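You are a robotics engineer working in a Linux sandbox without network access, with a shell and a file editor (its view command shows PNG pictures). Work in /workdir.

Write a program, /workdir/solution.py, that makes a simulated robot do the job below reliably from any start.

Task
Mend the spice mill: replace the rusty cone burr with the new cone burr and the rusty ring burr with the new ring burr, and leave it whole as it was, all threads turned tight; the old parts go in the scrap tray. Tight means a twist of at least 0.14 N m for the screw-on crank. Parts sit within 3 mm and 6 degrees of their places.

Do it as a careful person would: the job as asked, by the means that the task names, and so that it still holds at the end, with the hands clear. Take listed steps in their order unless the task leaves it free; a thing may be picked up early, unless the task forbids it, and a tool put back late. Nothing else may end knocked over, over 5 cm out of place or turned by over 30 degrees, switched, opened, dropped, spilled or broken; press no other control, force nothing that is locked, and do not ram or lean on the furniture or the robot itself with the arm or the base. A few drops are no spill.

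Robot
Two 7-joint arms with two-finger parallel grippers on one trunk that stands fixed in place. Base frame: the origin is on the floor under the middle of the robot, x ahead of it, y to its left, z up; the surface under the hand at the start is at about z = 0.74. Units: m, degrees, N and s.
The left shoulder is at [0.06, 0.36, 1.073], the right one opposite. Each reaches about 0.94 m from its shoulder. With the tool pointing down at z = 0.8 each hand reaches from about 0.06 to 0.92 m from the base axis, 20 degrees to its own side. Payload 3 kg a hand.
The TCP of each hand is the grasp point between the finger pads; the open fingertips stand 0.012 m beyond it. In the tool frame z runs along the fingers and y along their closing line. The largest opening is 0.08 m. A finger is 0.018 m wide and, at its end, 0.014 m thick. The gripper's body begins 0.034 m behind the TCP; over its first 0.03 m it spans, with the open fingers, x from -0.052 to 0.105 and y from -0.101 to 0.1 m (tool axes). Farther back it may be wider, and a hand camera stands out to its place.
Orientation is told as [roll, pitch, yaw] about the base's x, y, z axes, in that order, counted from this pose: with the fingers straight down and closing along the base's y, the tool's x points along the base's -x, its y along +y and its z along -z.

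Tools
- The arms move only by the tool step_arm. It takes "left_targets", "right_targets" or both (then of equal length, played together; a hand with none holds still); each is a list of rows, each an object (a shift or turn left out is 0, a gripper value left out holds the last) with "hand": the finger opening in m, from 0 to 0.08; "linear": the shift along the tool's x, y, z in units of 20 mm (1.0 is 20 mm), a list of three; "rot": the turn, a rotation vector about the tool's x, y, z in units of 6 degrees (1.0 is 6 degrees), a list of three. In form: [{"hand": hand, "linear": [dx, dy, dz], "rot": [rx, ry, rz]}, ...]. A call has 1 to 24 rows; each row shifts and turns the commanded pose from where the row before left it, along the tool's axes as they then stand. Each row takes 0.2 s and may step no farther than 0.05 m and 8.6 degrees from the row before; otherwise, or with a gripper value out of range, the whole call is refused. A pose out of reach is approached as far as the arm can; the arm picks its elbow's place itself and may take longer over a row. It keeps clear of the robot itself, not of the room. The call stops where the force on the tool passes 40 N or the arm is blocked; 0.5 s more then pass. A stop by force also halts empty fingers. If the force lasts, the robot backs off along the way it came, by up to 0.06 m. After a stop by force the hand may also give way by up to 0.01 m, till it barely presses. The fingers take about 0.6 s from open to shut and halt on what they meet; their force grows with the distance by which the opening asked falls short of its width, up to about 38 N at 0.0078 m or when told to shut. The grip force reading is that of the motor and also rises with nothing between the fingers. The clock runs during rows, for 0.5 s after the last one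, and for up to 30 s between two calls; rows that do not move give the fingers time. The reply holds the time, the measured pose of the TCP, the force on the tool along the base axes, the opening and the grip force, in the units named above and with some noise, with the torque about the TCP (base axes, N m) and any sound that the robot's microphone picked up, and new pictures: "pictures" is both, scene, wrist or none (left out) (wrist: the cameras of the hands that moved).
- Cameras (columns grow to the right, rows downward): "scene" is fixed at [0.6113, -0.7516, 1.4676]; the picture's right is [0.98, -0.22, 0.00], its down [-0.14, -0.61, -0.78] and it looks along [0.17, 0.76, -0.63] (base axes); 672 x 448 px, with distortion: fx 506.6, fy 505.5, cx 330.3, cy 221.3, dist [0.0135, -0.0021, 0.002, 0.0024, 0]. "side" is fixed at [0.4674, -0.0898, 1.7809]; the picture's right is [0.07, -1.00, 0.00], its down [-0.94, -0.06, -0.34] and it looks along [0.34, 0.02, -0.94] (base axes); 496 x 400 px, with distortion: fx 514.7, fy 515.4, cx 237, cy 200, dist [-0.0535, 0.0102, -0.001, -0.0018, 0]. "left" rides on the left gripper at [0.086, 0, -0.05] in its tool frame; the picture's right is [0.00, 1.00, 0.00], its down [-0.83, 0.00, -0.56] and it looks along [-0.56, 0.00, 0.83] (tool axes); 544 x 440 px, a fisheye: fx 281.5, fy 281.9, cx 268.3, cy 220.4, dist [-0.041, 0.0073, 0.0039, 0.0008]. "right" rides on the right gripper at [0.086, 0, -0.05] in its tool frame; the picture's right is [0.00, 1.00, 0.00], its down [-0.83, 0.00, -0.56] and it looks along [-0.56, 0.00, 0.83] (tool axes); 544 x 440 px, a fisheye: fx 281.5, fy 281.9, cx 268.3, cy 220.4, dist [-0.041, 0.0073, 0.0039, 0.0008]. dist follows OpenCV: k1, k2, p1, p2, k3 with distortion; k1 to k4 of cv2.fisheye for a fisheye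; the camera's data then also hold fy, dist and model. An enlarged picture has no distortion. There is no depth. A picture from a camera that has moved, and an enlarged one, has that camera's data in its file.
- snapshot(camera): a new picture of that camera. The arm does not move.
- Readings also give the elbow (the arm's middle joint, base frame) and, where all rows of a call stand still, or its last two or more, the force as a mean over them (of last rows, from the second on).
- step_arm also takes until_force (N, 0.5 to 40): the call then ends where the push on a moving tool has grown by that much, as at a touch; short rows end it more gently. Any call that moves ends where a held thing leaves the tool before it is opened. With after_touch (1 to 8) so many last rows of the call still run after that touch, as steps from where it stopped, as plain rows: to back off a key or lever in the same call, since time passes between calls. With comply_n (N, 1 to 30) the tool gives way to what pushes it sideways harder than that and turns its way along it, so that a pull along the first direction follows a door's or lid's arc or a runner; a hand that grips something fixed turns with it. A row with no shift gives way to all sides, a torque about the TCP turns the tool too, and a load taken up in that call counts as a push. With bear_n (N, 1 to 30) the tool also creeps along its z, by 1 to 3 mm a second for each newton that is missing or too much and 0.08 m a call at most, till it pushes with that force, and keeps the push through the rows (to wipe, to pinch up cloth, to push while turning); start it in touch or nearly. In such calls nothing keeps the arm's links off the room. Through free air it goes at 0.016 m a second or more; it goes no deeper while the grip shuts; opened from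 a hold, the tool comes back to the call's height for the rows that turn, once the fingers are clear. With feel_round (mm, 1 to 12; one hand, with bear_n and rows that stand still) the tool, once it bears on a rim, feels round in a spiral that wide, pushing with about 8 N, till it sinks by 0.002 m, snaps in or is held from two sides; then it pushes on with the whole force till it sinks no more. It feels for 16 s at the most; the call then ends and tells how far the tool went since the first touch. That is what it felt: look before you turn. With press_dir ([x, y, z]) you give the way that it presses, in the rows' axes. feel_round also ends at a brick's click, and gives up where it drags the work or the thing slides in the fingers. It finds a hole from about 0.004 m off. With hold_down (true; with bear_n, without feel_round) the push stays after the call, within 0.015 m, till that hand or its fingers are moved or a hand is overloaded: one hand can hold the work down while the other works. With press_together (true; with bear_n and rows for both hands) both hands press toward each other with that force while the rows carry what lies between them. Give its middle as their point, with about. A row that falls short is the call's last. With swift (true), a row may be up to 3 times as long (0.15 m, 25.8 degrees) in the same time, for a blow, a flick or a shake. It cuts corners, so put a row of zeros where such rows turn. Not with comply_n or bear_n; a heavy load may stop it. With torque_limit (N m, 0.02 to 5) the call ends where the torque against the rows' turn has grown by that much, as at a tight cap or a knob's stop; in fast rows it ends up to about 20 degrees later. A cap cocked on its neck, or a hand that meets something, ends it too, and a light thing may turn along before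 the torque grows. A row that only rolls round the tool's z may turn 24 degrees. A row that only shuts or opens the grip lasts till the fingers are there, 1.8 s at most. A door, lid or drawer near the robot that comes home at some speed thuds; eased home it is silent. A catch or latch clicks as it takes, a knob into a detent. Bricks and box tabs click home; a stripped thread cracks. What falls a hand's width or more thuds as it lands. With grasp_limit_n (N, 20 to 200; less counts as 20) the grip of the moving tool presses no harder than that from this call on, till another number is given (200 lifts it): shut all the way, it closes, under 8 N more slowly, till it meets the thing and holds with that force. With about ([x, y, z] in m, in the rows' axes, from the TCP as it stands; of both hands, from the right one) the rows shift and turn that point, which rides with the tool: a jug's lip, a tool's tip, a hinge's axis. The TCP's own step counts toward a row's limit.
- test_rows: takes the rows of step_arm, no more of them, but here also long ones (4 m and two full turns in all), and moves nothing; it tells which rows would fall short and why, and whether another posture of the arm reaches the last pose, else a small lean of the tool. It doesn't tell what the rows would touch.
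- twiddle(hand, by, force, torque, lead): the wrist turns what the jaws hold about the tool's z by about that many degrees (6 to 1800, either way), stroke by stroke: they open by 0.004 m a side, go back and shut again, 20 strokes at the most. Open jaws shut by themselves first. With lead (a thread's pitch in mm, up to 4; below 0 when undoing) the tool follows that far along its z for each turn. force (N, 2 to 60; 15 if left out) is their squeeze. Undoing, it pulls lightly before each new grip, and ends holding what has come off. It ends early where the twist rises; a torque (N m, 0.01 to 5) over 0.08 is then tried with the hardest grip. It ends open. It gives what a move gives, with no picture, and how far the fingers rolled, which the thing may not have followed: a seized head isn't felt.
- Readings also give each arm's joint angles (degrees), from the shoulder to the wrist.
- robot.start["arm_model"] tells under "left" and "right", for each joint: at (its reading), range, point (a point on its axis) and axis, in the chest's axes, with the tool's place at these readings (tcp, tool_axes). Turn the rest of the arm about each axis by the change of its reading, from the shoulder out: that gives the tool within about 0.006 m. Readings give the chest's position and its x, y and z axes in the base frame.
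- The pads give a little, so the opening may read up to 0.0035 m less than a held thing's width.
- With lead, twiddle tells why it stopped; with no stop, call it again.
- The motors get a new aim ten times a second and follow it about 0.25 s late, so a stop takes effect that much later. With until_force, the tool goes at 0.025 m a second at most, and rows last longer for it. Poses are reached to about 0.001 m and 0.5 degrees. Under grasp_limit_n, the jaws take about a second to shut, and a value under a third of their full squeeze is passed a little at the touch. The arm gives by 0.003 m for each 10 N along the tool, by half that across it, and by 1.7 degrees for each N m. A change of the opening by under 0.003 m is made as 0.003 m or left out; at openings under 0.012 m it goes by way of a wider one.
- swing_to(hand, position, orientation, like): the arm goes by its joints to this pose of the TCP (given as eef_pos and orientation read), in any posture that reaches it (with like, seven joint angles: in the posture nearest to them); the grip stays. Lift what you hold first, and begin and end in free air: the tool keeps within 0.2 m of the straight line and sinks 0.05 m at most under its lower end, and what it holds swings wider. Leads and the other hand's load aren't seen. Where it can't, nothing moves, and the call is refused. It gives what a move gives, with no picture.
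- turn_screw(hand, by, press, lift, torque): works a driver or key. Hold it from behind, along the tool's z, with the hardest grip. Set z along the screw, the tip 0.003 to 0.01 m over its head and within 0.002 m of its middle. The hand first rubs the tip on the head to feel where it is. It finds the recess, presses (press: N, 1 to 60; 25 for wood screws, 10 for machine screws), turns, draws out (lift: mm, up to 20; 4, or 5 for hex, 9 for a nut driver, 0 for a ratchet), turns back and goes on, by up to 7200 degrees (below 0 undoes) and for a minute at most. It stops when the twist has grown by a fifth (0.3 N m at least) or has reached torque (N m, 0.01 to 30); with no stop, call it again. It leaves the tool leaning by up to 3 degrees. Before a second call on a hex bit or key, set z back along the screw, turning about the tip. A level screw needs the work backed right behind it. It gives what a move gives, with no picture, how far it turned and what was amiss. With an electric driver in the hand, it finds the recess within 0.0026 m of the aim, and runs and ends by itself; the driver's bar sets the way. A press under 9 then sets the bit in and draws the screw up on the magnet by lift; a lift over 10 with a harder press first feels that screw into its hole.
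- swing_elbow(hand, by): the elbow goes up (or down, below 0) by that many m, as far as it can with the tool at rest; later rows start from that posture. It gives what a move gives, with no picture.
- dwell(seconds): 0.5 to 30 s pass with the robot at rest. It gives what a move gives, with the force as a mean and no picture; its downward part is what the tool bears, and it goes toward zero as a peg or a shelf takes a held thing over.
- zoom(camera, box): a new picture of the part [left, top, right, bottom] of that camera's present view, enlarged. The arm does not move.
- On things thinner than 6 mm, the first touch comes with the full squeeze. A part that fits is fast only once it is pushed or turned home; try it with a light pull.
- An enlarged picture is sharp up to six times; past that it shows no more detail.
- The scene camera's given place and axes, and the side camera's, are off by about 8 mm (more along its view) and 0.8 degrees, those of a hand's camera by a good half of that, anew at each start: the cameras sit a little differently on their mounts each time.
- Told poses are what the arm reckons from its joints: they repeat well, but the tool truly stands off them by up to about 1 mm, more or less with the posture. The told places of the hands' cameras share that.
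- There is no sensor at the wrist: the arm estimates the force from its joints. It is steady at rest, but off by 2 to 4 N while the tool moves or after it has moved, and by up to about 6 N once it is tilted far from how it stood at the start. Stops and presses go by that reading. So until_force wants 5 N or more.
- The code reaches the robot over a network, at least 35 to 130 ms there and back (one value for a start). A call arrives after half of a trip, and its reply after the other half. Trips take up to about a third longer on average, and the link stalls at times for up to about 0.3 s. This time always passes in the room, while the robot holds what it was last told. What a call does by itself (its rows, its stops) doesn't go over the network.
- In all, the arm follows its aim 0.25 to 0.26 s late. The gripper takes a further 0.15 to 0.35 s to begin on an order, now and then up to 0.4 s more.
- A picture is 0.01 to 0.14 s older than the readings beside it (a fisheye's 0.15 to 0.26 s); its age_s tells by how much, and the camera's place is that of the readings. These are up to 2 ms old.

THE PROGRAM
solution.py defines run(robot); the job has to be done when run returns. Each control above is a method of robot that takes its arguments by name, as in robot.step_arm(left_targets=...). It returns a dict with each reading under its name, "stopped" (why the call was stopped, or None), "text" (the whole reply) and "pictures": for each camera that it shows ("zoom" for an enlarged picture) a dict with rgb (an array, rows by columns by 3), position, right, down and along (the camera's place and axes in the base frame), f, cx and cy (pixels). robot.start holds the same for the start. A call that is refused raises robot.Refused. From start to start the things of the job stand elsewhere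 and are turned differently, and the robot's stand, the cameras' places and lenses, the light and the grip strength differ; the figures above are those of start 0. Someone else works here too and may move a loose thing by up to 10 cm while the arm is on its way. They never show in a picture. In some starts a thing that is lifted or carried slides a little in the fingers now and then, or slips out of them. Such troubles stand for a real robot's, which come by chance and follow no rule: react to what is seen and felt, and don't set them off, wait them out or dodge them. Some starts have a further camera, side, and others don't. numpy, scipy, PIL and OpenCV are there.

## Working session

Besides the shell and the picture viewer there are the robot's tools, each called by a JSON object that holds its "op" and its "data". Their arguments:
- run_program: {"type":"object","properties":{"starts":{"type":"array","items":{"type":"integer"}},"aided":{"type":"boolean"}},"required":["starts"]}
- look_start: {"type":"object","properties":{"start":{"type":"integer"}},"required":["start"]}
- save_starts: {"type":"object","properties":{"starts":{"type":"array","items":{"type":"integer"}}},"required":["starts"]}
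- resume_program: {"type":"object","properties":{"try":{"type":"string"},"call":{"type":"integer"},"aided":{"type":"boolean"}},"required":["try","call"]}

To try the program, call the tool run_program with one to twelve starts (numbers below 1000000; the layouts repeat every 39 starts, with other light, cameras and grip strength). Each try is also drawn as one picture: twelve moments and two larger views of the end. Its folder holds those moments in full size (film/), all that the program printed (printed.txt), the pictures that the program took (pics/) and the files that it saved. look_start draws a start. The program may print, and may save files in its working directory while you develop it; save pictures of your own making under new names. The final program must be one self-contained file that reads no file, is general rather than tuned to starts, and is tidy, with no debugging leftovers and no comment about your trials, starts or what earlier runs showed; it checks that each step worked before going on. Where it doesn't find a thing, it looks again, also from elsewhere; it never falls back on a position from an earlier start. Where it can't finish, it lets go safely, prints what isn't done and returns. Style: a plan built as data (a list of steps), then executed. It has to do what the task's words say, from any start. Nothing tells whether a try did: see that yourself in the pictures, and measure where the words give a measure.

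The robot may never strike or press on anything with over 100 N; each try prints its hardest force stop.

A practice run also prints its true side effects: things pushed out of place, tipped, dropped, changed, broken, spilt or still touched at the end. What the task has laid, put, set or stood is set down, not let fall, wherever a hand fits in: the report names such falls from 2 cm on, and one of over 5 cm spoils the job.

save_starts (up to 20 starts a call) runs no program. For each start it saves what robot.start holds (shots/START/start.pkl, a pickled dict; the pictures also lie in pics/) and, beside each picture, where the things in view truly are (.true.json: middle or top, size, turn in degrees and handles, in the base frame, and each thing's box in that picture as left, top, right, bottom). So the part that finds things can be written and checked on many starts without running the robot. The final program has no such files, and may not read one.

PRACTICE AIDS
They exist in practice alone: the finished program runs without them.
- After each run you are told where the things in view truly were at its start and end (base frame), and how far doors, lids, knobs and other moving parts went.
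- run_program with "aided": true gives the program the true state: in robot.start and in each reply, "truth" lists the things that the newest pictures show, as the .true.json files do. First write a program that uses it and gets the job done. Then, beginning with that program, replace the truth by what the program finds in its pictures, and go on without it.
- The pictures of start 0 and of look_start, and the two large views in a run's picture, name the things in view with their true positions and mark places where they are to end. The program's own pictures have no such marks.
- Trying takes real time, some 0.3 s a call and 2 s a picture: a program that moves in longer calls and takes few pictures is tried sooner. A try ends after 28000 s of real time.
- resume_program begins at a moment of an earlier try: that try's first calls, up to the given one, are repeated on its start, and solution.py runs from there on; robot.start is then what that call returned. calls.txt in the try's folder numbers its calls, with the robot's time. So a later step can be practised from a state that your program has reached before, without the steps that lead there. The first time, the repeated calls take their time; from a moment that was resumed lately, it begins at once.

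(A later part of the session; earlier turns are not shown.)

```bash
cd /workdir/src && cat d_shapes.py d_things.py e_room.py f_eyes.py
```

```text
def edge(places, tangents, *normals):
    """Outline points [place, tangent, normal, other normal, girth, flare], seen from where either normal faces."""
    units = [normal / np.linalg.norm(normal, axis=-1, keepdims=True) for normal in (normals[0], normals[-1])]
    return np.pad(np.hstack(np.broadcast_arrays(places, tangents, *units)), ((0, 0), (0, 2)))


def line(start, end, *normals):
    start, end = np.array(start, float), np.array(end, float)
    count = int(np.clip(np.linalg.norm(end - start) / 0.004, 2, 14))
    places = start + np.outer((np.arange(count) + 0.5) / count, end - start)
    return edge(places, (end - start) / count, *normals or [UP])


def circle(radius, z, *normals, x=0.0):
    """A round edge; the normals of its faces are given as (outward, upward)."""
    count = int(np.clip(radius * 1400, 12, 40))
    radial = rotation(np.arange(count) * 360 / count)[..., 0]
    tangents = np.cross(UP, radial) * 2 * np.pi * radius / count
    return edge(radial * radius + [x, 0, z], tangents, *(radial * out + UP * up for out, up in normals or [(0, 1)]))


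def rectangle(x, y, z, outward=0.0, upward=1.0):
    corners = np.array([[x, y, z], [-x, y, z], [-x, -y, z], [x, -y, z], [x, y, z]])
    normals = np.array([[0, 1, 0], [-1, 0, 0], [0, -1, 0], [1, 0, 0]]) * outward + UP * upward
    return np.vstack([line(*side) for side in zip(corners, corners[1:], normals)])


def turned(radii, heights, x=0.0):
    """A turned body: the edges of its ends, and points of its axis that their girth sets out to its flanks."""
    flares = np.diff(radii) / np.diff(heights)
    axis = np.vstack([line([x, 0, low], [x, 0, high]) for low, high in zip(heights, heights[1:])])
    axis[:, 12:] = np.c_[np.interp(axis[:, 2], heights, radii), flares[np.searchsorted(heights, axis[:, 2]) - 1]]
    ends = [circle(radii[end], heights[end], (1, -flares[end]), (0, up), x=x) for end, up in ((0, -1), (-1, 1))]
    return np.vstack([axis, axis * np.r_[np.ones(12), -1, 1], *ends])


def raised(outline, z):
    return outline + np.eye(14)[2] * z


RIM = np.vstack([circle(0.0499, 0.0544), circle(0.0473, 0.0545)])
COLLAR = np.vstack([circle(0.025, 0.094), circle(0.029, 0.0935), circle(0.004, 0.1672)])


# height of the pads along the part; opening; yaws from the part's and tilts of the hand;
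# whether tilting the hand up (1) or down (-1) rights the part; how good a way it is
Grip = namedtuple("Grip", "height opening turns tilts righting worth")
# a way to rest on a surface: height of the foot, tilt of the axis along the yaw, turn about the axis
Rest = namedtuple("Rest", "rise lean spin outline grips")
ANY_TURN, ANY_TILT = np.arange(0, 360, 10), [0, -22, 25, 45]


class Thing:
    """Something on the table; place is the middle of its foot."""

    def __init__(self, name, where, rounds, details=(), fallen=(), other_turns=ANY_TURN, **measures):
        self.name, self.where, self.seen, self.loose = name, where, where == "mill", bool(fallen)
        self.doubts, self.tried = [], []    # places and grasps that were tried since it was last taken up
        self.margin, self.goal = MARGIN, where
        self.place, self.yaw, self.rounds = None, 0.0, np.vstack(rounds)
        self.slant = np.zeros(4)            # lean, spin and tips beyond those of its rest, if it is propped up
        self.astray = False                 # whether it was lost and has not been taken up since
        self.__dict__.update(measures)
        grips = [Grip(self.hold, self.opening, self.turns, [self.tilt], 0, 0.25),
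                 Grip(self.hold, self.opening, other_turns, [0, -22, 22], 0, 0.15)] if self.loose else []
        self.rest = Rest(0, 0, 0, np.vstack([*rounds, *details]), grips)
        self.rests = [self.rest, *fallen]

    def size(self):
        return np.hypot(self.radius, self.height / 2)

    def fallen(self):
        return self.rest.lean != 0 or self.slant.any()

    def held_by(self, arm):
        return abs(arm.width - self.width) < 0.003 or (self.fallen() and 0.008 < arm.width < 0.062)

    def pose(self):
        return np.r_[self.place, self.yaw, self.slant + [self.rest.lean, self.rest.spin, 0, 0]]

    def point(self, height):
        """The point of its axis that far from its foot."""
        return self.place + attitude(self.pose()) @ UP * height

    def middle(self):
        return self.point(self.height / 2)

    def grasps(self, grip):
        """The hand poses of a grip, with the fingertips clear of what it rests on."""
        point = self.point(grip.height)
        level = self.place[2] + np.min(self.rest.outline[:, :3] @ attitude(self.pose())[2])
        point[2] = max(point[2], level + 0.0145)
        return np.array([[*point, self.yaw + turn, tilt + grip.righting * self.slant[0]]
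                         for turn in grip.turns for tilt in grip.tilts])

    def promise(self, grasps):
        """For each hand pose: one, or less if the like has been tried in vain."""
        return 0.2 ** sum(np.abs(wrap(grasps[:, 3:] - tried)).max(1) < 20 for tried in self.tried)

    def righted(self, grip, tilt):
        """The tilt of the hand that puts it down, if it was taken at the given one."""
        return np.clip(tilt - grip.righting * self.pose()[4], -28, self.steepest)

    def blocks(self):
        """Blocks (middle, yaw, half sizes, corner radius, top) that cover it."""
        if self.name == "mill":
            return [(self.place, self.yaw, 0.066, 0.008, TABLE + 0.05), (self.place, self.yaw, 0.06, 0.003, PLATE),
                    (self.place, 0, 0, 0.005, SHAFT)]
        if self.name == "tray":
            walls = (((0.078, 0), (0, 0.058)), ((0, 0.058), (0.078, 0)))
            return [(self.place + side * rotation(self.yaw) @ [*middle, 0], self.yaw, half, 0.002, TABLE + 0.018)
                    for middle, half in walls for side in (-1, 1)]
        if self.fallen():
            return [(self.middle(), 0, 0, self.size(), self.middle()[2] + self.size())]
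        if self.name == "crank":
            middle = self.place + rotation(self.yaw) @ [KNOB / 2, 0, 0]
            return [(middle, self.yaw, (KNOB / 2, 0), 0.014, self.place[2] + self.height)]
        return [(self.place, 0, 0, self.radius, self.place[2] + self.height)]


def lying_grips(hold, opening, middle):
    """Grips that stand a lying part up, and others that only bring it into the open."""
    return [Grip(hold, opening, [0], [-22], 1, 1), Grip(hold, opening, [180], [48], -1, 0.9),
            Grip(middle, 0.066, [0, 90, 180, 270], ANY_TILT, 0, 0.15), Grip(middle, 0.066, ANY_TURN, ANY_TILT, 0, 0.02)]


def upended(rise, outline, hold, opening, turns=ANY_TURN, lean=-180):
    """The rest of a part on its head, from which it is first laid on its side."""
    grips = [Grip(hold, opening, turns, [-27], 1, 1), Grip(hold, opening, [0, 180], ANY_TILT, 0, 0.15),
             Grip(hold, opening, ANY_TURN, ANY_TILT, 0, 0.02)]
    return Rest(rise, lean, 0, outline, grips)


def make_things():
    """period: turn after which it looks the same (0 if round); seat: height of the foot on the mill;
    entry: how far above that the part meets the mill; hold, opening, turns, tilt: the grip that mounts it;
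    steepest: the tilt that still keeps the palm off the table when the part is set down."""
    burr = dict(seat=PLATE, period=0, tilt=LEAN, steepest=50, turns=ANY_TURN)
    rounds = [circle(0.0188, 0.0238), circle(0.0218, 0.024), circle(0.023, 0.0228, (0.7, 1)),
              circle(0.0158, 0, (-1, 0.3)), circle(0.023, 0.001, (1, 0))]
    body = np.vstack([turned([0.023, 0.023], [0.0005, 0.0235]), rounds[0], circle(0.0158, 0, (0, -1))])
    ring = dict(burr, rounds=rounds, core=circle(0.021, 0.02), radius=0.023, height=0.024, entry=0.02, hold=0.022,
                width=0.0455, opening=0.07,
                fallen=[upended(0.024, body, 0.002, 0.07), Rest(0.023, -90, 0, body, lying_grips(0.02, 0.07, 0.012))])

    rounds = [circle(0.0086, 0.042, (0.2, 1)), circle(0.0046, 0.042), circle(0.0146, 0.0002, (1, 0.2))]
    body = np.vstack([turned([0.0148, 0.0086, 0.0086], [0, 0.023, 0.042]), rounds[1], circle(0.0046, 0, (0, -1))])
    cone = dict(burr, rounds=rounds, core=circle(0.0066, 0.038), radius=0.0145, height=0.042, entry=0.08, hold=0.037,
                width=0.0164, opening=0.045, fallen=[Rest(0.0142, -98.5, 0, body, lying_grips(0.034, 0.045, 0.021))])

    rounds = [circle(0.0134, 0.022), circle(0.0038, 0.022), circle(0.014, 0.0005, (1, 0))]
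    details = [circle(0.0105, 0.034, x=KNOB), *(line([0.015, y, 0.0025], [0.052, y, 0.0025]) for y in (-0.0067, 0.0067))]
    body = np.vstack([turned([0.0137, 0.0137], [0, 0.022]),
                      turned([0.0035, 0.0112, 0.0112, 0.007], [0.0045, 0.021, 0.031, 0.037], x=KNOB),
                      *(line([0.014, y, z], [KNOB, y, z], [0, y, 0], [0, 0, z - 0.002])
                        for y in (-0.0055, 0.0055) for z in (0, 0.0045))])
    crank = dict(rounds=rounds, details=details, radius=0.078, height=0.038, period=360, seat=HUB, entry=0.005,
                 hold=0.018, width=0.0272, opening=0.044, tilt=0, steepest=50, turns=[75, 105, 255, 285], wound=TURNS,
                 fallen=[*(Rest(0.014, -90, spin, body, lying_grips(0.018, 0.046, 0.012)) for spin in (-90, 90)),
                         upended(0.0245, body, 0.006, 0.046, [0], -167)])

    details = [line([0.012 * x, y, 0.0565], [0.046 * x, y, 0.0565]) for x in (-1, 1) for y in (-0.006, 0.006)]
    body = np.vstack([turned([0.0285, 0.0285, 0.0505], [0, 0.018, 0.054]), circle(0.0473, 0.0545), circle(0.0255, 0, (0, -1))])
    grips = [Grip(0.055, 0.044, [180], [tilt], -1, worth) for tilt, worth in ((62, 1), (50, 0.5))]
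    hopper = dict(rounds=[RIM, circle(0.011, 0.062), circle(0.0046, 0.062)], details=details, radius=0.051, height=0.062,
                  period=180, seat=PLATE + 0.006, entry=0.03, hold=0.055, width=0.0217, opening=0.038, tilt=0,
                  steepest=65, turns=[0, 180], other_turns=[0, 180, -20, 20, 160, 200],
                  fallen=[Rest(0.0258, -67, 0, body, [*grips, Grip(0.009, 0.078, [0, -20, 20], [35, 48], 0, 0.1)]),
                          upended(0.062, body, 0.005, 0.078)])
    things = [
        Thing("mill", "table", [rectangle(0.062, 0.062, 0.0855), rectangle(0.068, 0.068, 0.004, 1, -0.15)],
              radius=0.075, height=0.15, period=90),
        Thing("tray", "table", [rectangle(0.08, 0.06, 0.025)], radius=0.09, height=0.025, period=180),
        Thing("crank", "mill", **crank), Thing("hopper", "mill", **hopper),
        Thing("rusty ring", "mill", **ring), Thing("rusty cone", "mill", **cone),
        Thing("new ring", "table", **ring), Thing("new cone", "table", **cone),
    ]
    return {thing.name: thing for thing in things}


class TableMap:
    """The table from above: where it is bare, and where pale, tall things (the leaflet, walls) stand."""

    CELL = 0.004
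    CORNER = np.array([0.15, -0.9])

    def __init__(self):
        self.cells = self.CORNER + self.CELL * grid(np.arange(280), np.arange(420)).reshape(280, 420, 2)
        self.bare = np.zeros(self.cells.shape[:2], bool)
        self.pale = self.bare.copy()

    def top_view(self, view, image, height=0.0):
        return view.sample(image, view.project(np.dstack([self.cells, np.full(self.bare.shape, TABLE + height)])))

    def colours(self, view, height=0.0):
        """Logarithms of red, green and blue against those of the table, and where the bare table shows."""
        colour = self.top_view(view, view.colour, height)
        middle = (np.abs(self.cells - [0.6, 0]) < [0.2, 0.6]).all(-1) & (colour.max(-1) > 3)
        red, green, blue = np.moveaxis(colour - np.median(colour[middle], 0), -1, 0)
        return red, green, blue, (green - red > -0.09) & (green - blue > -0.12) & (green > -1)

    def unexplained(self, view, height, others):
        """Where the top view at a height shows the table top, and none of the other things in front of it."""
        camera = view.frame()[0]
        rays = np.dstack([(self.cells - camera[:2]) / (TABLE + height - camera[2]), np.ones(self.bare.shape)])
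        clear = self.lookup(self.top, camera + rays * (TABLE - camera[2]))
        for block in (block for other in others for block in other.blocks()):
            for z in np.linspace(TABLE, block[-1], 4):
                clear[clear] = block_gap(camera + rays[clear] * (z - camera[2]), *block) > 0.012
        return clear

    def suspects(self, view, thing, others):
        """The places where a picture most suggests a thing, away from the others."""
        size, height = thing.size(), thing.height / 2
        red, green, _, bare = self.colours(view, height)
        points = np.dstack([self.cells, np.full(self.bare.shape, TABLE + height)])
        shown = view.within(view.project(points), 0.07)
        spread = lambda image, by: cv2.GaussianBlur(np.float32(image), (0, 0), by / self.CELL)
        if not thing.loose:
            sign = (red - green > 0.9) & (red > -0.6) if thing.name == "tray" else ~bare & (green < -0.7) & (red < -0.2)
            score = spread(sign & shown & (np.abs(self.cells - [0.6, 0]) < [0.35, 0.6]).all(-1), size / 2)
        else:
            clear = shown & self.unexplained(view, height, others)
            sharp = self.top_view(view, cv2.blur(np.linalg.norm(view.edges, axis=-1) ** 8, (3, 3)), height)
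            reach = np.arange(-30, 31) * self.CELL
            border = np.float32(np.abs(np.hypot(reach, reach[:, None]) - 1.2 * size - 0.008) < 0.008)
            free, whole = (cv2.filter2D(np.float32(mask), -1, border / border.sum()) for mask in (bare & clear, clear))
            distance = np.linalg.norm(points - view.frame()[0], axis=-1)
            score = spread(sharp * clear / distance, size / 2) * (free / (whole + 0.5)) ** 4
        places, least = [], 0.15 * score.max()
        while len(places) < 5 and score.max() > least:
            places.append(np.array([*self.cells.reshape(-1, 2)[score.argmax()], TABLE]))
            score[apart(self.cells, places[-1]) < 1.5 * size] = 0
        return places

    def add(self, view):
        _, green, blue, bare = self.colours(view)
        self.bare |= bare
        self.pale |= ~bare & (np.minimum(green, blue) > -0.5) & (self.cells[..., 0] > 0.55)
        _, patches = cv2.connectedComponents(cv2.morphologyEx(np.uint8(self.pale & ~self.bare), cv2.MORPH_OPEN, np.ones((7, 7))))
        tall = np.uint8((patches > 0) & (np.bincount(patches.ravel())[patches] * self.CELL ** 2 > 0.06 ** 2))
        taken = cv2.morphologyEx(np.uint8(~self.bare), cv2.MORPH_OPEN, np.ones((3, 3)))
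        filled = cv2.morphologyEx(np.uint8(self.bare), cv2.MORPH_CLOSE, np.ones((21, 21)))
        self.top = cv2.morphologyEx(filled, cv2.MORPH_ERODE, np.ones((7, 7))) > 0
        beyond = cv2.fillConvexPoly(np.ones_like(tall), cv2.convexHull(cv2.findNonZero(1 - taken)), 0)
        self.to_tall, self.to_taken, self.to_edge = (self.CELL * cv2.distanceTransform(1 - mask, cv2.DIST_L2, 5)
                                                     for mask in (tall, taken, beyond))

    def lookup(self, layer, points):
        index = np.round((points[..., :2] - self.CORNER) / self.CELL).astype(int).clip(0, np.array(layer.shape) - 1)
        return layer[index[..., 0], index[..., 1]]

    def gap(self, points):
        """Distance of points from the tall things, which lean away from the robot."""
        height = points[..., 2] - TABLE
        away = self.lookup(self.to_tall, points - np.multiply.outer(np.minimum(height, 0.27), [0.55, 0, 0]))
        return np.maximum(0.9 * away, height - 0.27)


def hand_balls(opening):
    """Balls [x, y, z, radius] that cover the hand, in tool axes from the middle of the pads."""
    balls = [(0, side * (opening / 2 + y), z, 0.012) for side in (-1, 1) for y, z in ((0.005, 0), (0.016, -0.022))]
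    balls += [(0, y, z, 0.029) for y in np.linspace(-0.078, 0.078, 7) for z in (-0.064, -0.098)]
    balls += [(-0.04, 0, -0.061, 0.019), (-0.04, 0, -0.08, 0.019), (0.092, 0, -0.071, 0.03),
              (0, 0, -0.14, 0.05), (0, -0.06, -0.145, 0.035), (0, 0, -0.19, 0.06)]
    return np.array(balls)


def block_gap(points, middle, yaw, half, radius, top):
    """Distance of points from an upright block with rounded corners that stands on the table."""
    local = (points[..., :2] - middle[:2]) @ rotation(yaw)[:2, :2]
    across = np.linalg.norm(np.maximum(np.abs(local) - half, 0), axis=-1) - radius
    return np.hypot(np.maximum(across, 0), np.maximum(points[..., 2] - top, 0))


Likeness = namedtuple("Likeness", "trust where rest pose")


class Eyes:
    """Finds things by fitting their outlines to enlarged pictures."""

    def __init__(self, things, table):
        self.things, self.table, self.mill = things, table, things["mill"]

    def mounted(self):
        return [part for part in self.things.values() if part.where == "mill"]

    def outline(self, thing, rest):
        """What shows of a thing; for the mill, with the parts that are on it."""
        if thing is not self.mill:
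            return rest.outline
        hopper = self.things["hopper"]
        parts, collar = ([hopper], []) if hopper.where == "mill" else (self.mounted(), [COLLAR])
        return np.vstack([rest.outline, *collar, *(raised(part.rounds, part.seat - TABLE) for part in parts)])

    def fit(self, view, thing, rest, place, reach, most=180):
        """The best pose of a thing within reach of a place and turned by at most so much, and its share."""
        step = np.clip(thing.radius / 14, 0.002, 0.003 if thing.loose else 0.005)
        step += 0.001 * (rest.lean % 180 != 0)
        depth = 0 if view.arm.mount.any() else step
        turn = most if rest.lean % 180 else 0 if rest.lean else thing.period / 2
        pose = np.array([*place, thing.yaw, rest.lean, rest.spin, 0, 0])
        pose, share = view.fit(self.outline(thing, rest), pose, [reach, reach, depth, turn], step)
        if thing.astray and SEEN / 2 < share < SURE:
            propped, better = self.fit_propped(view, thing, rest, pose)
            if better - TOLL > share:
                return propped, better - TOLL
        return pose, share

    def fit_propped(self, view, part, rest, pose):
        """The best pose near a given one of a part that leans on something, and its share."""
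        step = 0.12 * np.linalg.norm(rest.outline[:, :3], axis=1).max()
        sight_line, axes = view.frame()[0] - pose[:3], attitude(pose)
        pivots = [UP, rotation(pose[3])[:, 1], axes[:, 2], *np.eye(2, 3)]
        moves = np.eye(8)
        moves[2, :3] = sight_line / sight_line[2]
        moves[3:, :3] = np.radians(np.cross(axes @ rest.outline[:, :3].mean(0), pivots))
        turns = [14, 28, 28 * (rest.spin != 0)] if abs(rest.lean + 90) < 45 else [7 * (part.period > 0), 0, 0, 28, 28]
        return view.fit(rest.outline, pose, [2 * step, 2 * step, step, *turns], step, moves)

    def mistaken(self, view, part, pose):
        """Whether a likeness of a part is on the leaflet, behind the mill, or in the colour of the part's twin."""
        axes = attitude(pose)
        sight_line = np.linspace(pose[:3] + axes @ UP * part.height / 2, view.frame()[0], 60)
        if not self.table.lookup(self.table.to_tall, pose) or not block_gap(sight_line, *self.mill.blocks()[1]).min():
            return True
        if part.period:
            return False
        redness = view.redness(pose[:3] + part.core[:, :3] @ axes.T)
        log("red", part.name, redness)
        return redness < 0.2 if part.name.startswith("rusty") else redness > 0.33

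    def in_tray(self, thing, pose):
        tray = self.things["tray"]
        middle = pose[:3] + attitude(pose) @ UP * thing.height / 2
        return thing.astray and (np.abs((middle - tray.place) @ rotation(tray.yaw)) < [0.069, 0.049, 0.032]).all()

    def note(self, thing, pose):
        thing.place, thing.yaw, thing.seen = pose[:3], pose[3], True
        thing.slant = pose[4:] - [thing.rest.lean, thing.rest.spin, 0, 0]
        if thing is self.mill:
            thing.place = at_height(thing.place, TABLE)
            for part in self.mounted():
                part.place = at_height(thing.place, part.seat if part.place is None else part.place[2])

    def sight(self, arm, thing):
        """Measure a thing where it is expected; gives how far off it is."""
        before = thing.middle()
        view = arm.look(thing.point(0.6 * thing.height), thing.size() + 0.015)
        if thing.slant.any():
            pose, share = self.fit_propped(view, thing, thing.rest, thing.pose())
        else:
            pose, share = self.fit(view, thing, thing.rest, thing.place, 0.015 if thing.loose else 0.1, 30)
        log("sight", thing.name, share, (pose - thing.pose()) * [1e3, 1e3, 1e3, 1, 1, 1, 1, 1], *truth(thing, pose))
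        if share < SEEN:
            (self.mill if thing.where == "mill" else thing).seen = thing.seen = False
            raise Trouble(f"the {thing.name} is not where it was")
        self.note(thing, pose)
        return np.linalg.norm(thing.middle() - before)

    def spots(self, arm, thing):
        """Where in the camera's view a thing may be: place, reach, what it would be on, and how it might rest."""
        others = [other for other in self.things.values() if other is not thing and other.seen and other.place is not None]
        reach = max(thing.size(), 0.04) if thing.astray else 0.04
        spots = [(place, reach, "table", thing.rests if thing.astray else thing.rests[:1])
                 for place in self.table.suspects(arm.snapshot(), thing, others)]
        if thing.astray:
            covered = self.things["hopper"] in self.mounted() and thing.name == "crank"
            raised_spots = [(at_height(self.mill.place, thing.seat), 0.003, "mill", thing.rests[:1]),
                            (at_height(self.mill.place, SPOKES if covered else PLATE), 0.07, "table", thing.rests),
                            (at_height(self.things["tray"].place, TRAY_FLOOR), 0.07, "table", thing.rests)]
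            spots[1:1] = [spot for spot in raised_spots if apart(spot[0], thing.place) < 0.2]
            spots.append((at_height(thing.place, TABLE), reach, "table", thing.rests))
        return [spot for spot in spots if arm.shows(arm.pose, spot[0], 0.12)]

    def search(self, arm, thing):
        """Likenesses of a thing in what the camera shows, with less trust in places that have misled before."""
        found = []
        for place, reach, where, rests in self.spots(arm, thing):
            view = arm.look(place + thing.height / 2 * UP, thing.size() + reach)
            for rest in rests:
                pose, share = self.fit(view, thing, rest, place + rest.rise * UP, reach)
                if share > 0.35: log("find", thing.name, where, place, share, pose, *truth(thing, pose))
                if share > FOUND and not (thing.loose and self.mistaken(view, thing, pose)):
                    trust = share - 0.15 * sum(apart(pose, doubt) < 0.02 for doubt in thing.doubts)
                    found.append(Likeness(trust, "tray" if self.in_tray(thing, pose) else where, rest, pose))
            if any(likeness.trust > SURE for likeness in found):
                break
        return found

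    def in_hand(self, arm, part):
        """Measure how a part sits in the hand."""
        heading = rotation(arm.pose[3])
        moves = np.eye(8)
        moves[:3, :3] = heading.T
        moves[4, :3] = -np.radians(part.hold) * heading[:, 0]
        pose = np.array([*arm.pose[:3] + arm.axes @ part.offset, arm.pose[3], 0, 0, 0, 0])
        view = arm.look(pose[:3] + 0.7 * part.hold * UP, part.rounds[:, 0].max() + 0.018)
        pose, share = view.fit(part.rounds, pose, [0.008, 0.001, 0.01, 0, 16], 0.002, moves, doubt=12)
        log("inhand", part.name, share, (pose[:3] - arm.pose[:3] + part.hold * UP) @ heading * 1e3, pose[4], "w", arm.width, *truth(part, pose))
        if share < SEEN or abs(pose[4]) > 8:
            return False
        part.offset = arm.axes.T @ (pose[:3] - arm.pose[:3])
        return True

    def rim(self, arm):
        """A picture of the hopper's rim and the rim's middle in the camera's axes; or None."""
        hopper = self.things["hopper"]
        view = arm.look(hopper.point(0.0545), 0.075)
        pose, share = view.fit(RIM, hopper.pose(), [0.027, 0.027, 0.021], 0.003)
        place, axes = view.frame()
        log("rim", share, (pose - hopper.pose())[:3] * 1e3)
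        return (view, (pose[:3] + 0.0545 * UP - place) @ axes) if share > FOUND else None

    def calibrate(self, arm, sightings):
        """Find how the camera sits on its mount from its pictures of the rim; tells whether they agree."""
        def misses(unknown):
            arm.mount = unknown[:6]
            rim = np.r_[unknown[6:], self.things["hopper"].seat + 0.0545]
            seen = [(rim - view.frame()[0]) @ view.frame()[1] - local for view, local in sightings]
            return np.r_[np.concatenate(seen) / 0.0006, unknown[:3] / 0.008, np.degrees(unknown[3:6]) / 0.5]

        best = least_squares(misses, np.r_[np.zeros(6), self.mill.place[:2]], x_scale=1e-3)
        self.note(self.mill, np.r_[best.x[6:], self.mill.pose()[2:]])
        log("calibrate", arm.hand, len(sightings), best.x[:3] * 1e3, np.abs(misses(best.x)[:-6]).max() * 0.6)
        return np.abs(misses(best.x)[:-6]).max() < 3
```

```bash
cd /workdir/src && cat g_plan.py h_job.py dev.py ../build.sh
```

```text
class Planner:
    """Chooses arms, hand poses and parking places."""

    def __init__(self, robot, arms, things, table):
        self.robot, self.arms, self.things, self.table = robot, arms, things, table

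    def clearance(self, arm, joints, part):
        """Least gap between the arm and the things, leaving out those that it is working on."""
        place, tool, joint_points, joint_axes = arm.chain(joints)
        balls = hand_balls(0.08 if part is None else 0.066 if part.fallen() else part.opening)
        forearm = [joint_points[:, 4] * (1 - back) + joint_points[:, 3] * back + side * joint_axes[:, 5]
                   for back in (0, 0.3) for side in (-0.06, 0.06)]
        points = np.hstack([place[:, None] + balls[:, :3] @ tool.swapaxes(1, 2), np.stack(forearm, 1)])
        radii = np.r_[balls[:, 3], [0.065] * len(forearm)]
        gap = np.where(points[..., 2] - radii < TABLE, -1, self.table.gap(points) - radii)
        for thing in self.things.values():
            if thing is not part and thing.place is not None and thing.where != "hand":
                gaps = np.min([block_gap(points, *block) for block in thing.blocks()], 0) - radii
                if part and "mill" in (thing.name, thing.where):
                    gaps[apart(place, thing.place) < 0.01] = 1
                gap = np.minimum(gap, gaps * (2.5 if thing.name == "tray" else 1))
        for other in self.arms:
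            if other is not arm:
                away = apart(points, other.home) - 0.12
                gap = np.minimum(gap, np.maximum(away, other.home[2] - 0.02 - points[..., 2]) - radii)
        return gap.min(1)

    def route(self, start, targets, roll=0):
        """Corners of the way up, across and down to each target, with a roll there."""
        start = np.broadcast_to(start, targets.shape)
        return [start, *(at_height(pose, np.maximum(pose[..., 2], TRAVEL)) for pose in (start, targets)),
                targets, targets + [0, 0, 0, roll, 0]]

    def rate(self, arm, targets, part=None, roll=0, from_home=False):
        """Each target with its yaw wound the better way round, and a score that is positive if it can be reached."""
        start, joints = (arm.home, arm.home_joints) if from_home else (arm.pose, arm.joints)
        near = wrap(targets[:, 3] - start[3])
        both = np.vstack([targets, targets])
        both[:, 3] = start[3] + np.r_[near, near - 360 * np.sign(near)]
        joints, score = np.tile(joints, (len(both), 1)), np.ones(len(both))
        corners, margin = self.route(start, both, roll), part.margin if part else MARGIN
        for leg in range(1, len(corners)):
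            for poses in between(corners[leg - 1], corners[leg], 0.04, 15):
                joints, spare = arm.follow(joints, poses)
                score = np.minimum(score, (spare - 3) / (25 if leg > 2 else 1))
                if leg > 2:
                    score = np.minimum(score, (self.clearance(arm, joints, part) - margin) / 0.03)
        score *= 1 - np.abs(both[:, 3] - start[3]) / 3600
        better = score.reshape(2, -1).argmax(0) * len(targets) + np.arange(len(targets))
        return both[better], score[better]

    def choose(self, arm, targets, merits, part=None, roll=0):
        """The best target that the robot, too, says it can reach, if need be by way of home; or None."""
        for other in self.arms:
            if other is not arm:
                other.go_home()
        enough = 0.6 * np.minimum(self.rate(arm, targets, part, roll, from_home=True)[1], merits).max()
        for least in (max(enough, 0), 0):
            wound, scores = self.rate(arm, targets, part, roll)
            scores = np.minimum(scores, merits)
            for _ in range(6):
                if scores.max() <= least:
                    break
                target = wound[scores.argmax()]
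                corners = self.route(arm.pose, target)
                poses = [*np.linspace(corners[1], corners[2], 18), target]
                reply = self.robot.test_rows(**{f"{arm.hand}_targets": arm.rows(poses)})
                if not any("fall short" in key for key in reply):
                    return target
                scores[(np.abs(wound - target) < [0.05, 0.05, 1, 25, 90]).all(1)] = 0
            arm.go_home()
        return None

    def free_spots(self, arm, part, count=12):
        """Bare places for a part, well away from the table's edges and everything else, yet near at hand.

        A part that is only passing through goes where either arm can take it on."""
        spots = grid(np.arange(0.38, 0.7, 0.035), np.arange(-0.56, 0.43, 0.035), [TABLE])
        room = self.table.lookup(self.table.to_taken, spots) + 0.05
        for thing in self.things.values():
            if thing.place is not None and not (thing is part and part.fallen()):
                room = np.minimum(room, np.min([block_gap(spots, *block) for block in thing.blocks()], 0))
        room -= part.radius
        merit = np.minimum(room, 0.12) - 0.15 * apart(spots, (part if part.fallen() else self.things["mill"]).place)
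        merit += np.minimum(spots[:, 0] - 0.48, 0) + 0.3 * np.minimum(self.table.lookup(self.table.to_edge, spots), 0.25)
        for taker in [arm] if part.goal == "table" else self.arms:
            merit += np.minimum(0.64 - apart(spots, taker.shoulder), 0)
        return spots[[index for index in np.argsort(-merit) if room[index] > 0.03][:count]]

    def tray_spots(self, part):
        tray = self.things["tray"]
        shifts = grid([-1, 0, 1], [-1, 0, 1], [0]) * [0.063 - part.radius, 0.041 - part.radius, 0]
        spots = at_height(tray.place + shifts @ rotation(tray.yaw).T, TRAY_FLOOR)
        for other in self.things.values():
            if other.where == "tray" and other is not part:
                spots = spots[apart(spots, other.middle()) > part.radius + other.size() + 0.007]
        return spots

    def places(self, arm, part, goal, tilt, turns):
        """Hand poses that put a part, held at one of the turns, down at a goal; their merits; the roll needed there."""
        mill = self.things["mill"]
        if goal == "mill":
            spots = [at_height(mill.place, part.seat)]
            yaws = mill.yaw + part.built + np.asarray(turns) if part.period else part.turns
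        else:
            spots = self.tray_spots(part) if goal == "tray" else self.free_spots(arm, part)
            yaws = np.arange(0, 360, 20 if tilt else 60)
        if not len(spots):
            raise Trouble(f"there is no room for the {part.name}")
        targets = np.array([[*spot + part.hold * UP, yaw, tilt] for spot in spots for yaw in yaws])
        merits = np.linspace(0.9, 0.7 if goal == "table" else 0.9, len(targets)) + 0.1 * (goal != "table")
        if part.fallen():
            merits *= (2 + np.cos(np.radians(targets[:, 3] - turns[0]))) / 3    # its top towards the robot
        return targets, merits, -150 if (part.name, goal) == ("crank", "mill") else 0

    def transfer(self, part):
        """Arm, grip, hand pose and next stop for a part: its goal if one arm can do it well, else the table."""
        grips = part.rest.grips[:1] if part.where == "mill" else part.rest.grips
        direct = [] if part.fallen() else grips[:1] if part.goal == "mill" else grips
        ways = [(grip, "table") for grip in grips] + [(grip._replace(worth=4 * grip.worth), part.goal) for grip in direct]
        options = []
        for arm in self.arms:
            at_work = np.linalg.norm(arm.pose[:3] - arm.home[:3]) > 0.05
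            for grip, stop in ways:
                grasps = part.grasps(grip)
                scores, merits = self.rate(arm, grasps, part, from_home=True)[1], 1.0
                if scores.max() > 0:
                    targets, merits, roll = self.places(arm, part, stop, part.righted(grip, grasps[0, 4]), grip.turns)
                    merits = np.minimum(merits, self.rate(arm, targets, part, roll, from_home=True)[1])
                    merits = part.promise(grasps) * (merits if part.period and stop == "mill" else merits.max())
                value = np.minimum(scores, merits).max() * grip.worth * (1.1 if at_work else 1)
                options.append((value, arm, grip, merits, stop))
        for value, arm, grip, merits, stop in sorted(options, key=lambda option: -option[0]):
            grasp = self.choose(arm, part.grasps(grip), merits, part) if value > 0 else None
            if grasp is not None:
                return arm, grip, grasp, stop
        raise Blocked(f"no arm can take the {part.name}")

    def viewpoint(self, arm, point, turn, tilt, height, aside=0.0):
        """A hand pose that shows a point from a height, drawn towards the shoulder as far as need be; or None."""
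        outward = (point - arm.shoulder)[:2]
        yaw = np.degrees(np.arctan2(outward[1], outward[0])) - arm.side * turn
        pose = np.array([*point + rotation(yaw) @ [0.05 * tilt / LEAN, aside, 0], yaw, tilt])
        poses = at_height(pose, height) - np.outer(np.arange(7) * 0.025, [*outward / np.linalg.norm(outward), 0, 0, 0])
        poses = poses[[arm.shows(pose, point) for pose in poses]]
        return self.choose(arm, poses, np.linspace(0.4, 0.2, len(poses))) if len(poses) else None


class Job:
    """The steps of the plan."""

    def __init__(self, robot):
        self.arms = [Arm(robot, "right"), Arm(robot, "left")]
        self.things = make_things()
        self.mill = self.things["mill"]
        self.table = TableMap()
        self.eyes = Eyes(self.things, self.table)
        self.planner = Planner(robot, self.arms, self.things, self.table)

    def survey(self):
        for arm, (_, pose) in zip(self.arms, LOOKOUTS):
            arm.through(np.array(pose, float))
        for arm in self.arms:
            self.table.add(arm.snapshot())

    def find(self, *names):
        """Search for each thing from one place after another, until a likeness is good enough."""
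        for thing in map(self.things.get, names):
            thing.astray = thing.loose and thing.place is not None
            found, enough = [], SURE if thing.astray else FOUND
            for arm in self.lookouts(thing):
                found += self.eyes.search(arm, thing)
                if any(likeness.trust > enough for likeness in found):
                    break
                enough = max(enough - 0.025, FOUND)
            if not found:
                raise Hopeless(f"the {thing.name} is not to be found")
            _, thing.where, thing.rest, pose = max(found, key=lambda likeness: likeness.trust)
            self.eyes.note(thing, pose)
            thing.doubts.append(pose)
            log("found", thing.name, thing.where, _, pose, *truth(thing, pose))

    def lookouts(self, thing):
        """Bring a camera to one place after another, beginning with where a thing last was."""
        places = LOOKOUTS
        if thing.place is not None:
            places = sorted(LOOKOUTS, key=lambda place: apart(place[1], thing.place))
            arm = min(self.arms, key=lambda arm: apart(arm.pose, thing.place))
            for turn, tilt in (0, 0), (90, 25):
                pose = self.planner.viewpoint(arm, thing.place, turn, tilt, TRAVEL + 0.03)
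                if pose is not None:
                    arm.travel(pose)
                    yield arm
        for hand, pose in places:
            arm, pose = self.arms[hand == "left"], np.array(pose, float)
            if np.abs(arm.pose - pose)[:3].max() > 0.01:
                pose = self.planner.choose(arm, pose[None], 1.0)
                if pose is None:
                    continue
                arm.travel(pose)
            yield arm

    def calibrate(self, hand):
        """Calibrate a hand camera on the hopper's rim, then note how the parts are turned on the mill."""
        arm, hopper = self.arms[hand == "left"], self.things["hopper"]
        for _ in range(3):
            sightings = []
            for view in CALIBRATION_VIEWS:
                pose = self.planner.viewpoint(arm, hopper.point(0.0545), *view)
                if pose is not None:
                    arm.travel(pose)
                    sightings += filter(None, [self.eyes.rim(arm)])
            if len(sightings) > 1 and self.eyes.calibrate(arm, sightings):
                self.eyes.sight(arm, self.mill)
                for part in hopper, self.things["crank"]:
                    self.eyes.sight(arm, part)
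                    part.built = part.yaw - self.mill.yaw
                return
            self.find("mill")
        raise Trouble(f"the {hand} camera cannot be calibrated")

    def move(self, name, goal, tidy=True):
        """Bring a part to its goal, by way of the table if need be, and start afresh after each mishap."""
        part, arm, nudged = self.things[name], None, False
        part.goal = goal
        for _ in range(30):
            try:
                if arm:
                    self.clear_hand(arm, part)
                self.find(*[thing.name for thing in self.things.values() if not thing.seen])
                standing = part.astray and not part.fallen() and part.place[2] < TRAY_FLOOR
                if part.where == goal == "tray" or (part.where == goal == "table" and standing):
                    part.astray, part.doubts = False, []
                    return
                stop = "table"
                if part.where != "hand":
                    arm, grip, grasp, stop = self.planner.transfer(part)
                    log("transfer", name, arm.hand, grasp, grip.righting, grip.worth, stop)
                    self.pick(arm, part, grip, grasp)
                if self.put(arm, part, stop) and stop == goal:
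                    return
            except Trouble as trouble:
                print(f"Trying again: {trouble}.")
                log("TROUBLE", trouble)
                blocked, nudged = isinstance(trouble, Blocked), isinstance(trouble, Moved) and not nudged
                if part.where in ("table", "tray") and (part.fallen() if blocked else not nudged):
                    part.seen = False
                if blocked:
                    part.margin = max(part.margin - 0.004, -0.006)
                if tidy and (blocked or len(part.doubts) > 1):
                    self.make_room(part)
        raise Hopeless(f"the {name} did not get to the {goal}")

    def make_room(self, part):
        """Move aside the parts that stand close to one that cannot be taken."""
        for other in self.things.values():
            if other.loose and other is not part and other.where == "table" and apart(other.place, part.place) < 0.1:
                self.move(other.name, "table", tidy=False)

    def withdraw(self):
        """Set down whatever is still held, and take the hands away."""
        for arm in self.arms:
            if arm.load:
                self.put(arm, arm.load, "table")
            arm.let_go()
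            arm.go_home()

    def clear_hand(self, arm, part):
        """Rise with the part if it is still held, else with open fingers."""
        arm.rest()
        if arm.load and not part.held_by(arm):
            part.where, part.place, part.seen = "table", at_height(arm.pose[:3], TABLE), False
        if part.where != "hand":
            arm.let_go()
        arm.rise()

    def check_grip(self, arm, part):
        if not part.held_by(arm):
            raise Trouble(f"the {part.name} is not in the {arm.hand} hand")

    def pick(self, arm, part, grip, grasp):
        """Correct the grasp by sight on the way down, grip, free the part if it is on the mill, and lift it."""
        turn = grasp[3] - part.yaw
        part.tried.append(grasp[3:].copy())
        back = -tool_axes(grasp)[:, 2] if part.fallen() else UP
        arm.travel(at_height(grasp, TRAVEL))
        arm.grip(grip.opening)
        for thing, away in (self.mill if part.where == "mill" else part, 0.045), (part, 0.025):
            if self.eyes.sight(arm, thing) > 0.012:
                raise Moved(f"the {thing.name} has been moved")
            grasp[:3] = part.grasps(grip)[0, :3]
            grasp[3] += wrap(part.yaw + turn - grasp[3], part.period or 360)
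            arm.settle(grasp + [*away * back, 0, 0])
        if not arm.probe(grasp):
            arm.settle(grasp)
        elif not part.fallen() or np.linalg.norm((arm.pose - grasp)[:3]) > 0.016:
            raise Trouble(f"the hand met something on its way to the {part.name}")
        arm.grip(0)
        self.check_grip(arm, part)
        part.turn = 0 if grip.righting > 0 else turn
        part.offset = tool_axes(grasp).T @ (part.place - grasp[:3])
        part.astray, part.doubts, part.tried = False, [], []
        part.upright = part.righted(grip, grasp[4])
        if (part.name, part.where) == ("crank", "mill"):
            self.unscrew(arm, part)
        if part.where == "mill":
            if arm.probe(at_height(arm.pose, part.seat + part.hold + part.entry + 0.006), force=2 * TOUCH):
                raise Trouble(f"the {part.name} does not come off")
        part.where, arm.load = "hand", part
        arm.rise()
        self.check_grip(arm, part)

    def put(self, arm, part, goal):
        """Carry the part to its goal, set it down and let go; tells whether it is seen to sit right."""
        targets, merits, roll = self.planner.places(arm, part, goal, part.upright, [part.turn])
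        target = self.planner.choose(arm, targets, merits, part, roll)
        log("put", part.name, goal, target)
        if target is None:
            raise Trouble(f"the {arm.hand} arm cannot put the {part.name} down")
        spot = target[:3] - part.hold * UP
        arm.travel(at_height(target, TRAVEL))
        self.check_grip(arm, part)
        if goal != "table":
            before = self.things[goal].place
            if self.eyes.sight(arm, self.things[goal]) > 0.012:
                raise Moved(f"the {goal} has been moved")
            spot += self.things[goal].place - before
        if part.fallen():
            arm.through(at_height(target, TABLE + 0.09))
            arm.probe(at_height(target, TABLE + 0.0135), 0.003)
        else:
            self.lower(arm, part, goal, spot, target)
        part.where, part.place, part.yaw, arm.load = goal, spot, arm.pose[3] - part.turn, None
        part.margin = MARGIN
        if (part.name, goal) == ("crank", "mill"):
            self.screw(arm, part)
            off = self.tighten(arm, part)
        else:
            off = self.release(arm, part)
        askew = wrap(part.yaw - self.mill.yaw - part.built, 180) if part.name == "hopper" else 0
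        log("settled", off * 1e3, askew)
        arm.rise()
        return part.seen and (goal != "mill" or (off < 0.004 and abs(askew) < 4))

    def release(self, arm, part):
        """Let go of a part and look at it from above; gives how far it is from where it was set."""
        arm.let_go()
        arm.through(at_height(arm.pose, arm.pose[2] + 0.045))
        if part.fallen():
            arm.grip(0.08)
            part.seen = False
        return self.eyes.sight(arm, part) if part.seen else 0

    def lower(self, arm, part, goal, spot, target):
        """Bring the foot of the held part down on a spot, by sight and then by touch."""
        for above in (0.02, 0.006):
            if not self.eyes.in_hand(arm, part) and goal == "mill":
                raise Trouble(f"the {part.name} sits askew in the hand")
            target[:3] = spot - tool_axes(target) @ part.offset
            arm.settle(at_height(target, min(target[2] + above + (part.entry if goal == "mill" else 0.01), TRAVEL)))
            self.check_grip(arm, part)
        rest = target[2]
        touched = arm.probe(at_height(target, rest - (0.005 if goal == "mill" else 0.012)), 0.003)
        log("touch", touched, (arm.pose[2] - rest) * 1000)
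        if goal == "mill" and arm.pose[2] > rest + 0.002:
            arm.feel()
            log("feel", (arm.pose[2] - rest) * 1000, (arm.pose - target)[:2] * 1000)
        self.check_grip(arm, part)
        if abs(arm.pose[2] - rest) > (0.003 if goal == "mill" else 0.012):
            raise Trouble(f"the {part.name} does not go down on the {goal}")

    def stroke(self, arm, crank, way, most=STROKE, **options):
        """Turn the crank up (way 1) or down (-1) its thread as far as the wrist goes."""
        before = arm.pose[3]
        angle = min((arm.roll_room()[way > 0] - 15) // 30 * 30, STROKE, most)
        stop = arm.roll(way * angle, **options) if angle > 0 else None
        crank.wound -= (arm.pose[3] - before) / 360
        crank.seat = crank.place[2] = HUB + PITCH * np.clip(TURNS - crank.wound, 0, TURNS)
        log("stroke", crank.wound, arm.pose, stop and stop[:60])

    def regrip(self, arm, crank, way):
        """Let go of the hub, turn back and grip it again."""
        angle = -way * min((arm.roll_room()[way < 0] - 15) // 30 * 30, STROKE)
        pose = np.array([*crank.point(crank.hold), arm.pose[3] + angle, 0])
        arm.grip(crank.opening)
        if angle:
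            arm.roll(angle)
        arm.settle(pose)
        arm.grip(0)
        self.check_grip(arm, crank)

    def comes_off(self, arm):
        """Try the crank with a light pull; it stays in the hand, raised if it is free."""
        pose = arm.pose
        held = arm.probe(at_height(pose, pose[2] + 0.006), 0.002)
        log("pull", held, (arm.pose[2] - pose[2]) * 1000)
        if held:
            arm.through(pose)
        return not held

    def unscrew(self, arm, crank):
        while crank.wound > -TURNS:
            self.stroke(arm, crank, 1, lead=PITCH)
            if crank.wound < 1 and self.comes_off(arm):
                crank.wound, crank.seat = 0, HUB + PITCH * TURNS
                return
            self.regrip(arm, crank, 1)
        raise Trouble("the crank does not come off")

    def screw(self, arm, crank):
        """Start the thread under a light push, check that it holds, and run the crank nearly to its end."""
        caught, end = False, TURNS - 0.1
        self.stroke(arm, crank, -1, bear_n=4)
        for _ in range(4 * TURNS):
            self.regrip(arm, crank, -1)
            self.stroke(arm, crank, -1, 360 * (end - crank.wound), lead=PITCH, torque_limit=TWIST)
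            if crank.wound > end - 0.05:
                return
            if crank.wound > 1.2 and not caught:
                caught = not self.comes_off(arm)
                if not caught:
                    crank.wound, crank.seat = 0, HUB + PITCH * TURNS
                    crank.where, arm.load = "hand", crank
                    raise Trouble("the thread did not catch")
        raise Trouble("the crank jams on its thread")

    def tighten(self, arm, crank):
        """Turn on bit by bit with the hardest grip, until the crank is seen to stay behind the hand."""
        self.release(arm, crank)
        for _ in range(20):
            before = crank.yaw
            self.regrip(arm, crank, -1)
            self.stroke(arm, crank, -1, 30, lead=PITCH, per_row=3, torque_limit=TWIST)
            crank.place = at_height(self.mill.place, crank.seat)
            off = self.release(arm, crank)
            log("tighten", wrap(crank.yaw - before), wrap(crank.yaw - self.mill.yaw - crank.built))
            if abs(wrap(crank.yaw - before)) < 4:
                return off
        raise Trouble("the crank does not get tight")


def run(robot):
    job = Job(robot)
    for index, (action, *arguments) in enumerate(PLAN):
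        try:
            getattr(job, action)(*arguments)
        except (Trouble, Hopeless, robot.Refused) as trouble:
            print(f"Stopped: {trouble}. Not done: {PLAN[index:]}")
            try:
                job.withdraw()
            except (Trouble, robot.Refused) as further:
                print(f"The hands could not be taken away: {further}.")
            return
    print("The mill is mended.")


np.set_printoptions(precision=3, suppress=True, linewidth=200)
NAMES = {"mill": "spice mill", "tray": "scrap", "crank": "screw-on crank", "hopper": "hopper", "rusty ring": "rusty ring burr",
         "rusty cone": "rusty cone burr", "new ring": "new ring burr", "new cone": "new cone burr"}
class D: t = 0; calls = 0; fresh = {}
def log(*a):
    with open('log.txt', 'a') as f: print(f"[{D.t:.0f} #{D.calls}]", *[round(float(x), 2) if isinstance(x, (float, np.floating)) else x for x in a], file=f)
class Spy:
    def __init__(s, robot):
        s.robot = robot; s.start = robot.start; s.Refused = robot.Refused; s.note(robot.start)
    def note(s, r):
        D.t = r.get('time', D.t)
        if 'truth' in r and r.get('pictures'): D.fresh = {t['name']: t for t in r['truth']}
        return r
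    def __getattr__(s, name):
        def call(**k):
            r = s.note(getattr(s.robot, name)(**k)); D.calls += name != 'test_rows'
            if r.get('stopped') and 'as much as was asked' not in r['stopped'] and 'torque grew' not in r['stopped']: log('STOP', name, r['stopped'][:90])
            if 'heard' in r.get('text', ''): log('HEARD', r['text'][r['text'].find('heard'):].split('\n')[0])
            return r
        return call
def truth(thing, pose):
    t = D.fresh.get(NAMES[thing.name])
    if t is None: return ()
    if thing.name == 'tray': return 'err', (pose[:2] - t['top'][:2]) * 1e3
    c = np.array(t['centre']); yaw = t['yaw']
    if thing.name == 'mill': c = c - rotation(yaw) @ [0, -0.003, 0]
    if thing.name == 'crank': c = c - rotation(yaw + 90) @ [0.0305, 0, 0]
    if t['tilt'] > 12: return 'truth', t['centre'], t['tilt'], yaw
    return 'err', (pose[:3] - [*c[:2], t['foot_top_z'][0]]) * 1e3, 'tilt', t['tilt']
_run = run
def run(robot):
    _run(Spy(robot))
#!/bin/bash
cd /workdir/src; cat "$@" > ../solution.py; python3 -m py_compile ../solution.py && wc -l ../solution.py
```

```bash
cd /workdir && ./mk && cp -r src src_v5_bak && cat lg.sh ev.sh && ls runs | tail -5
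```

```text
1351 ../solution.py
#!/bin/bash
# lg.sh run from to : compact log
grep -v "^\[[0-9]* #[0-9]*\] \(red\|rim\|stroke\|inhand\|touch\|settled\|calibrate\|pull\)" runs/$1/log.txt | sed 's/  */ /g; s/\[ /[/g; s/ \]/]/g' | awk -v a=${2:-0} -v b=${3:-99999} '{t=substr($1,2)+0} t>=a && t<=b' | cut -c1-${4:-170}
#!/bin/bash
./lg.sh "$1" "$2" "$3" 400 | grep "=====\|DROP\|TROUBLE\|STOP\|transfer\|LAB\|found" | sed 's/ 0\. 0\. 0\. 0\.\]/]/; s/\(\.[0-9]\)[0-9][0-9]\( \|\]\)/\1\2/4g' | cut -c1-${4:-170} | awk '{k=$0; sub(/^\[[^]]*\] /,"",k); if (k==p) n++; else {if(n) print "   x" n+1; n=0; print}; p=k}'
042_start96
043_start1
043_start12
043_start14
043_start7
```

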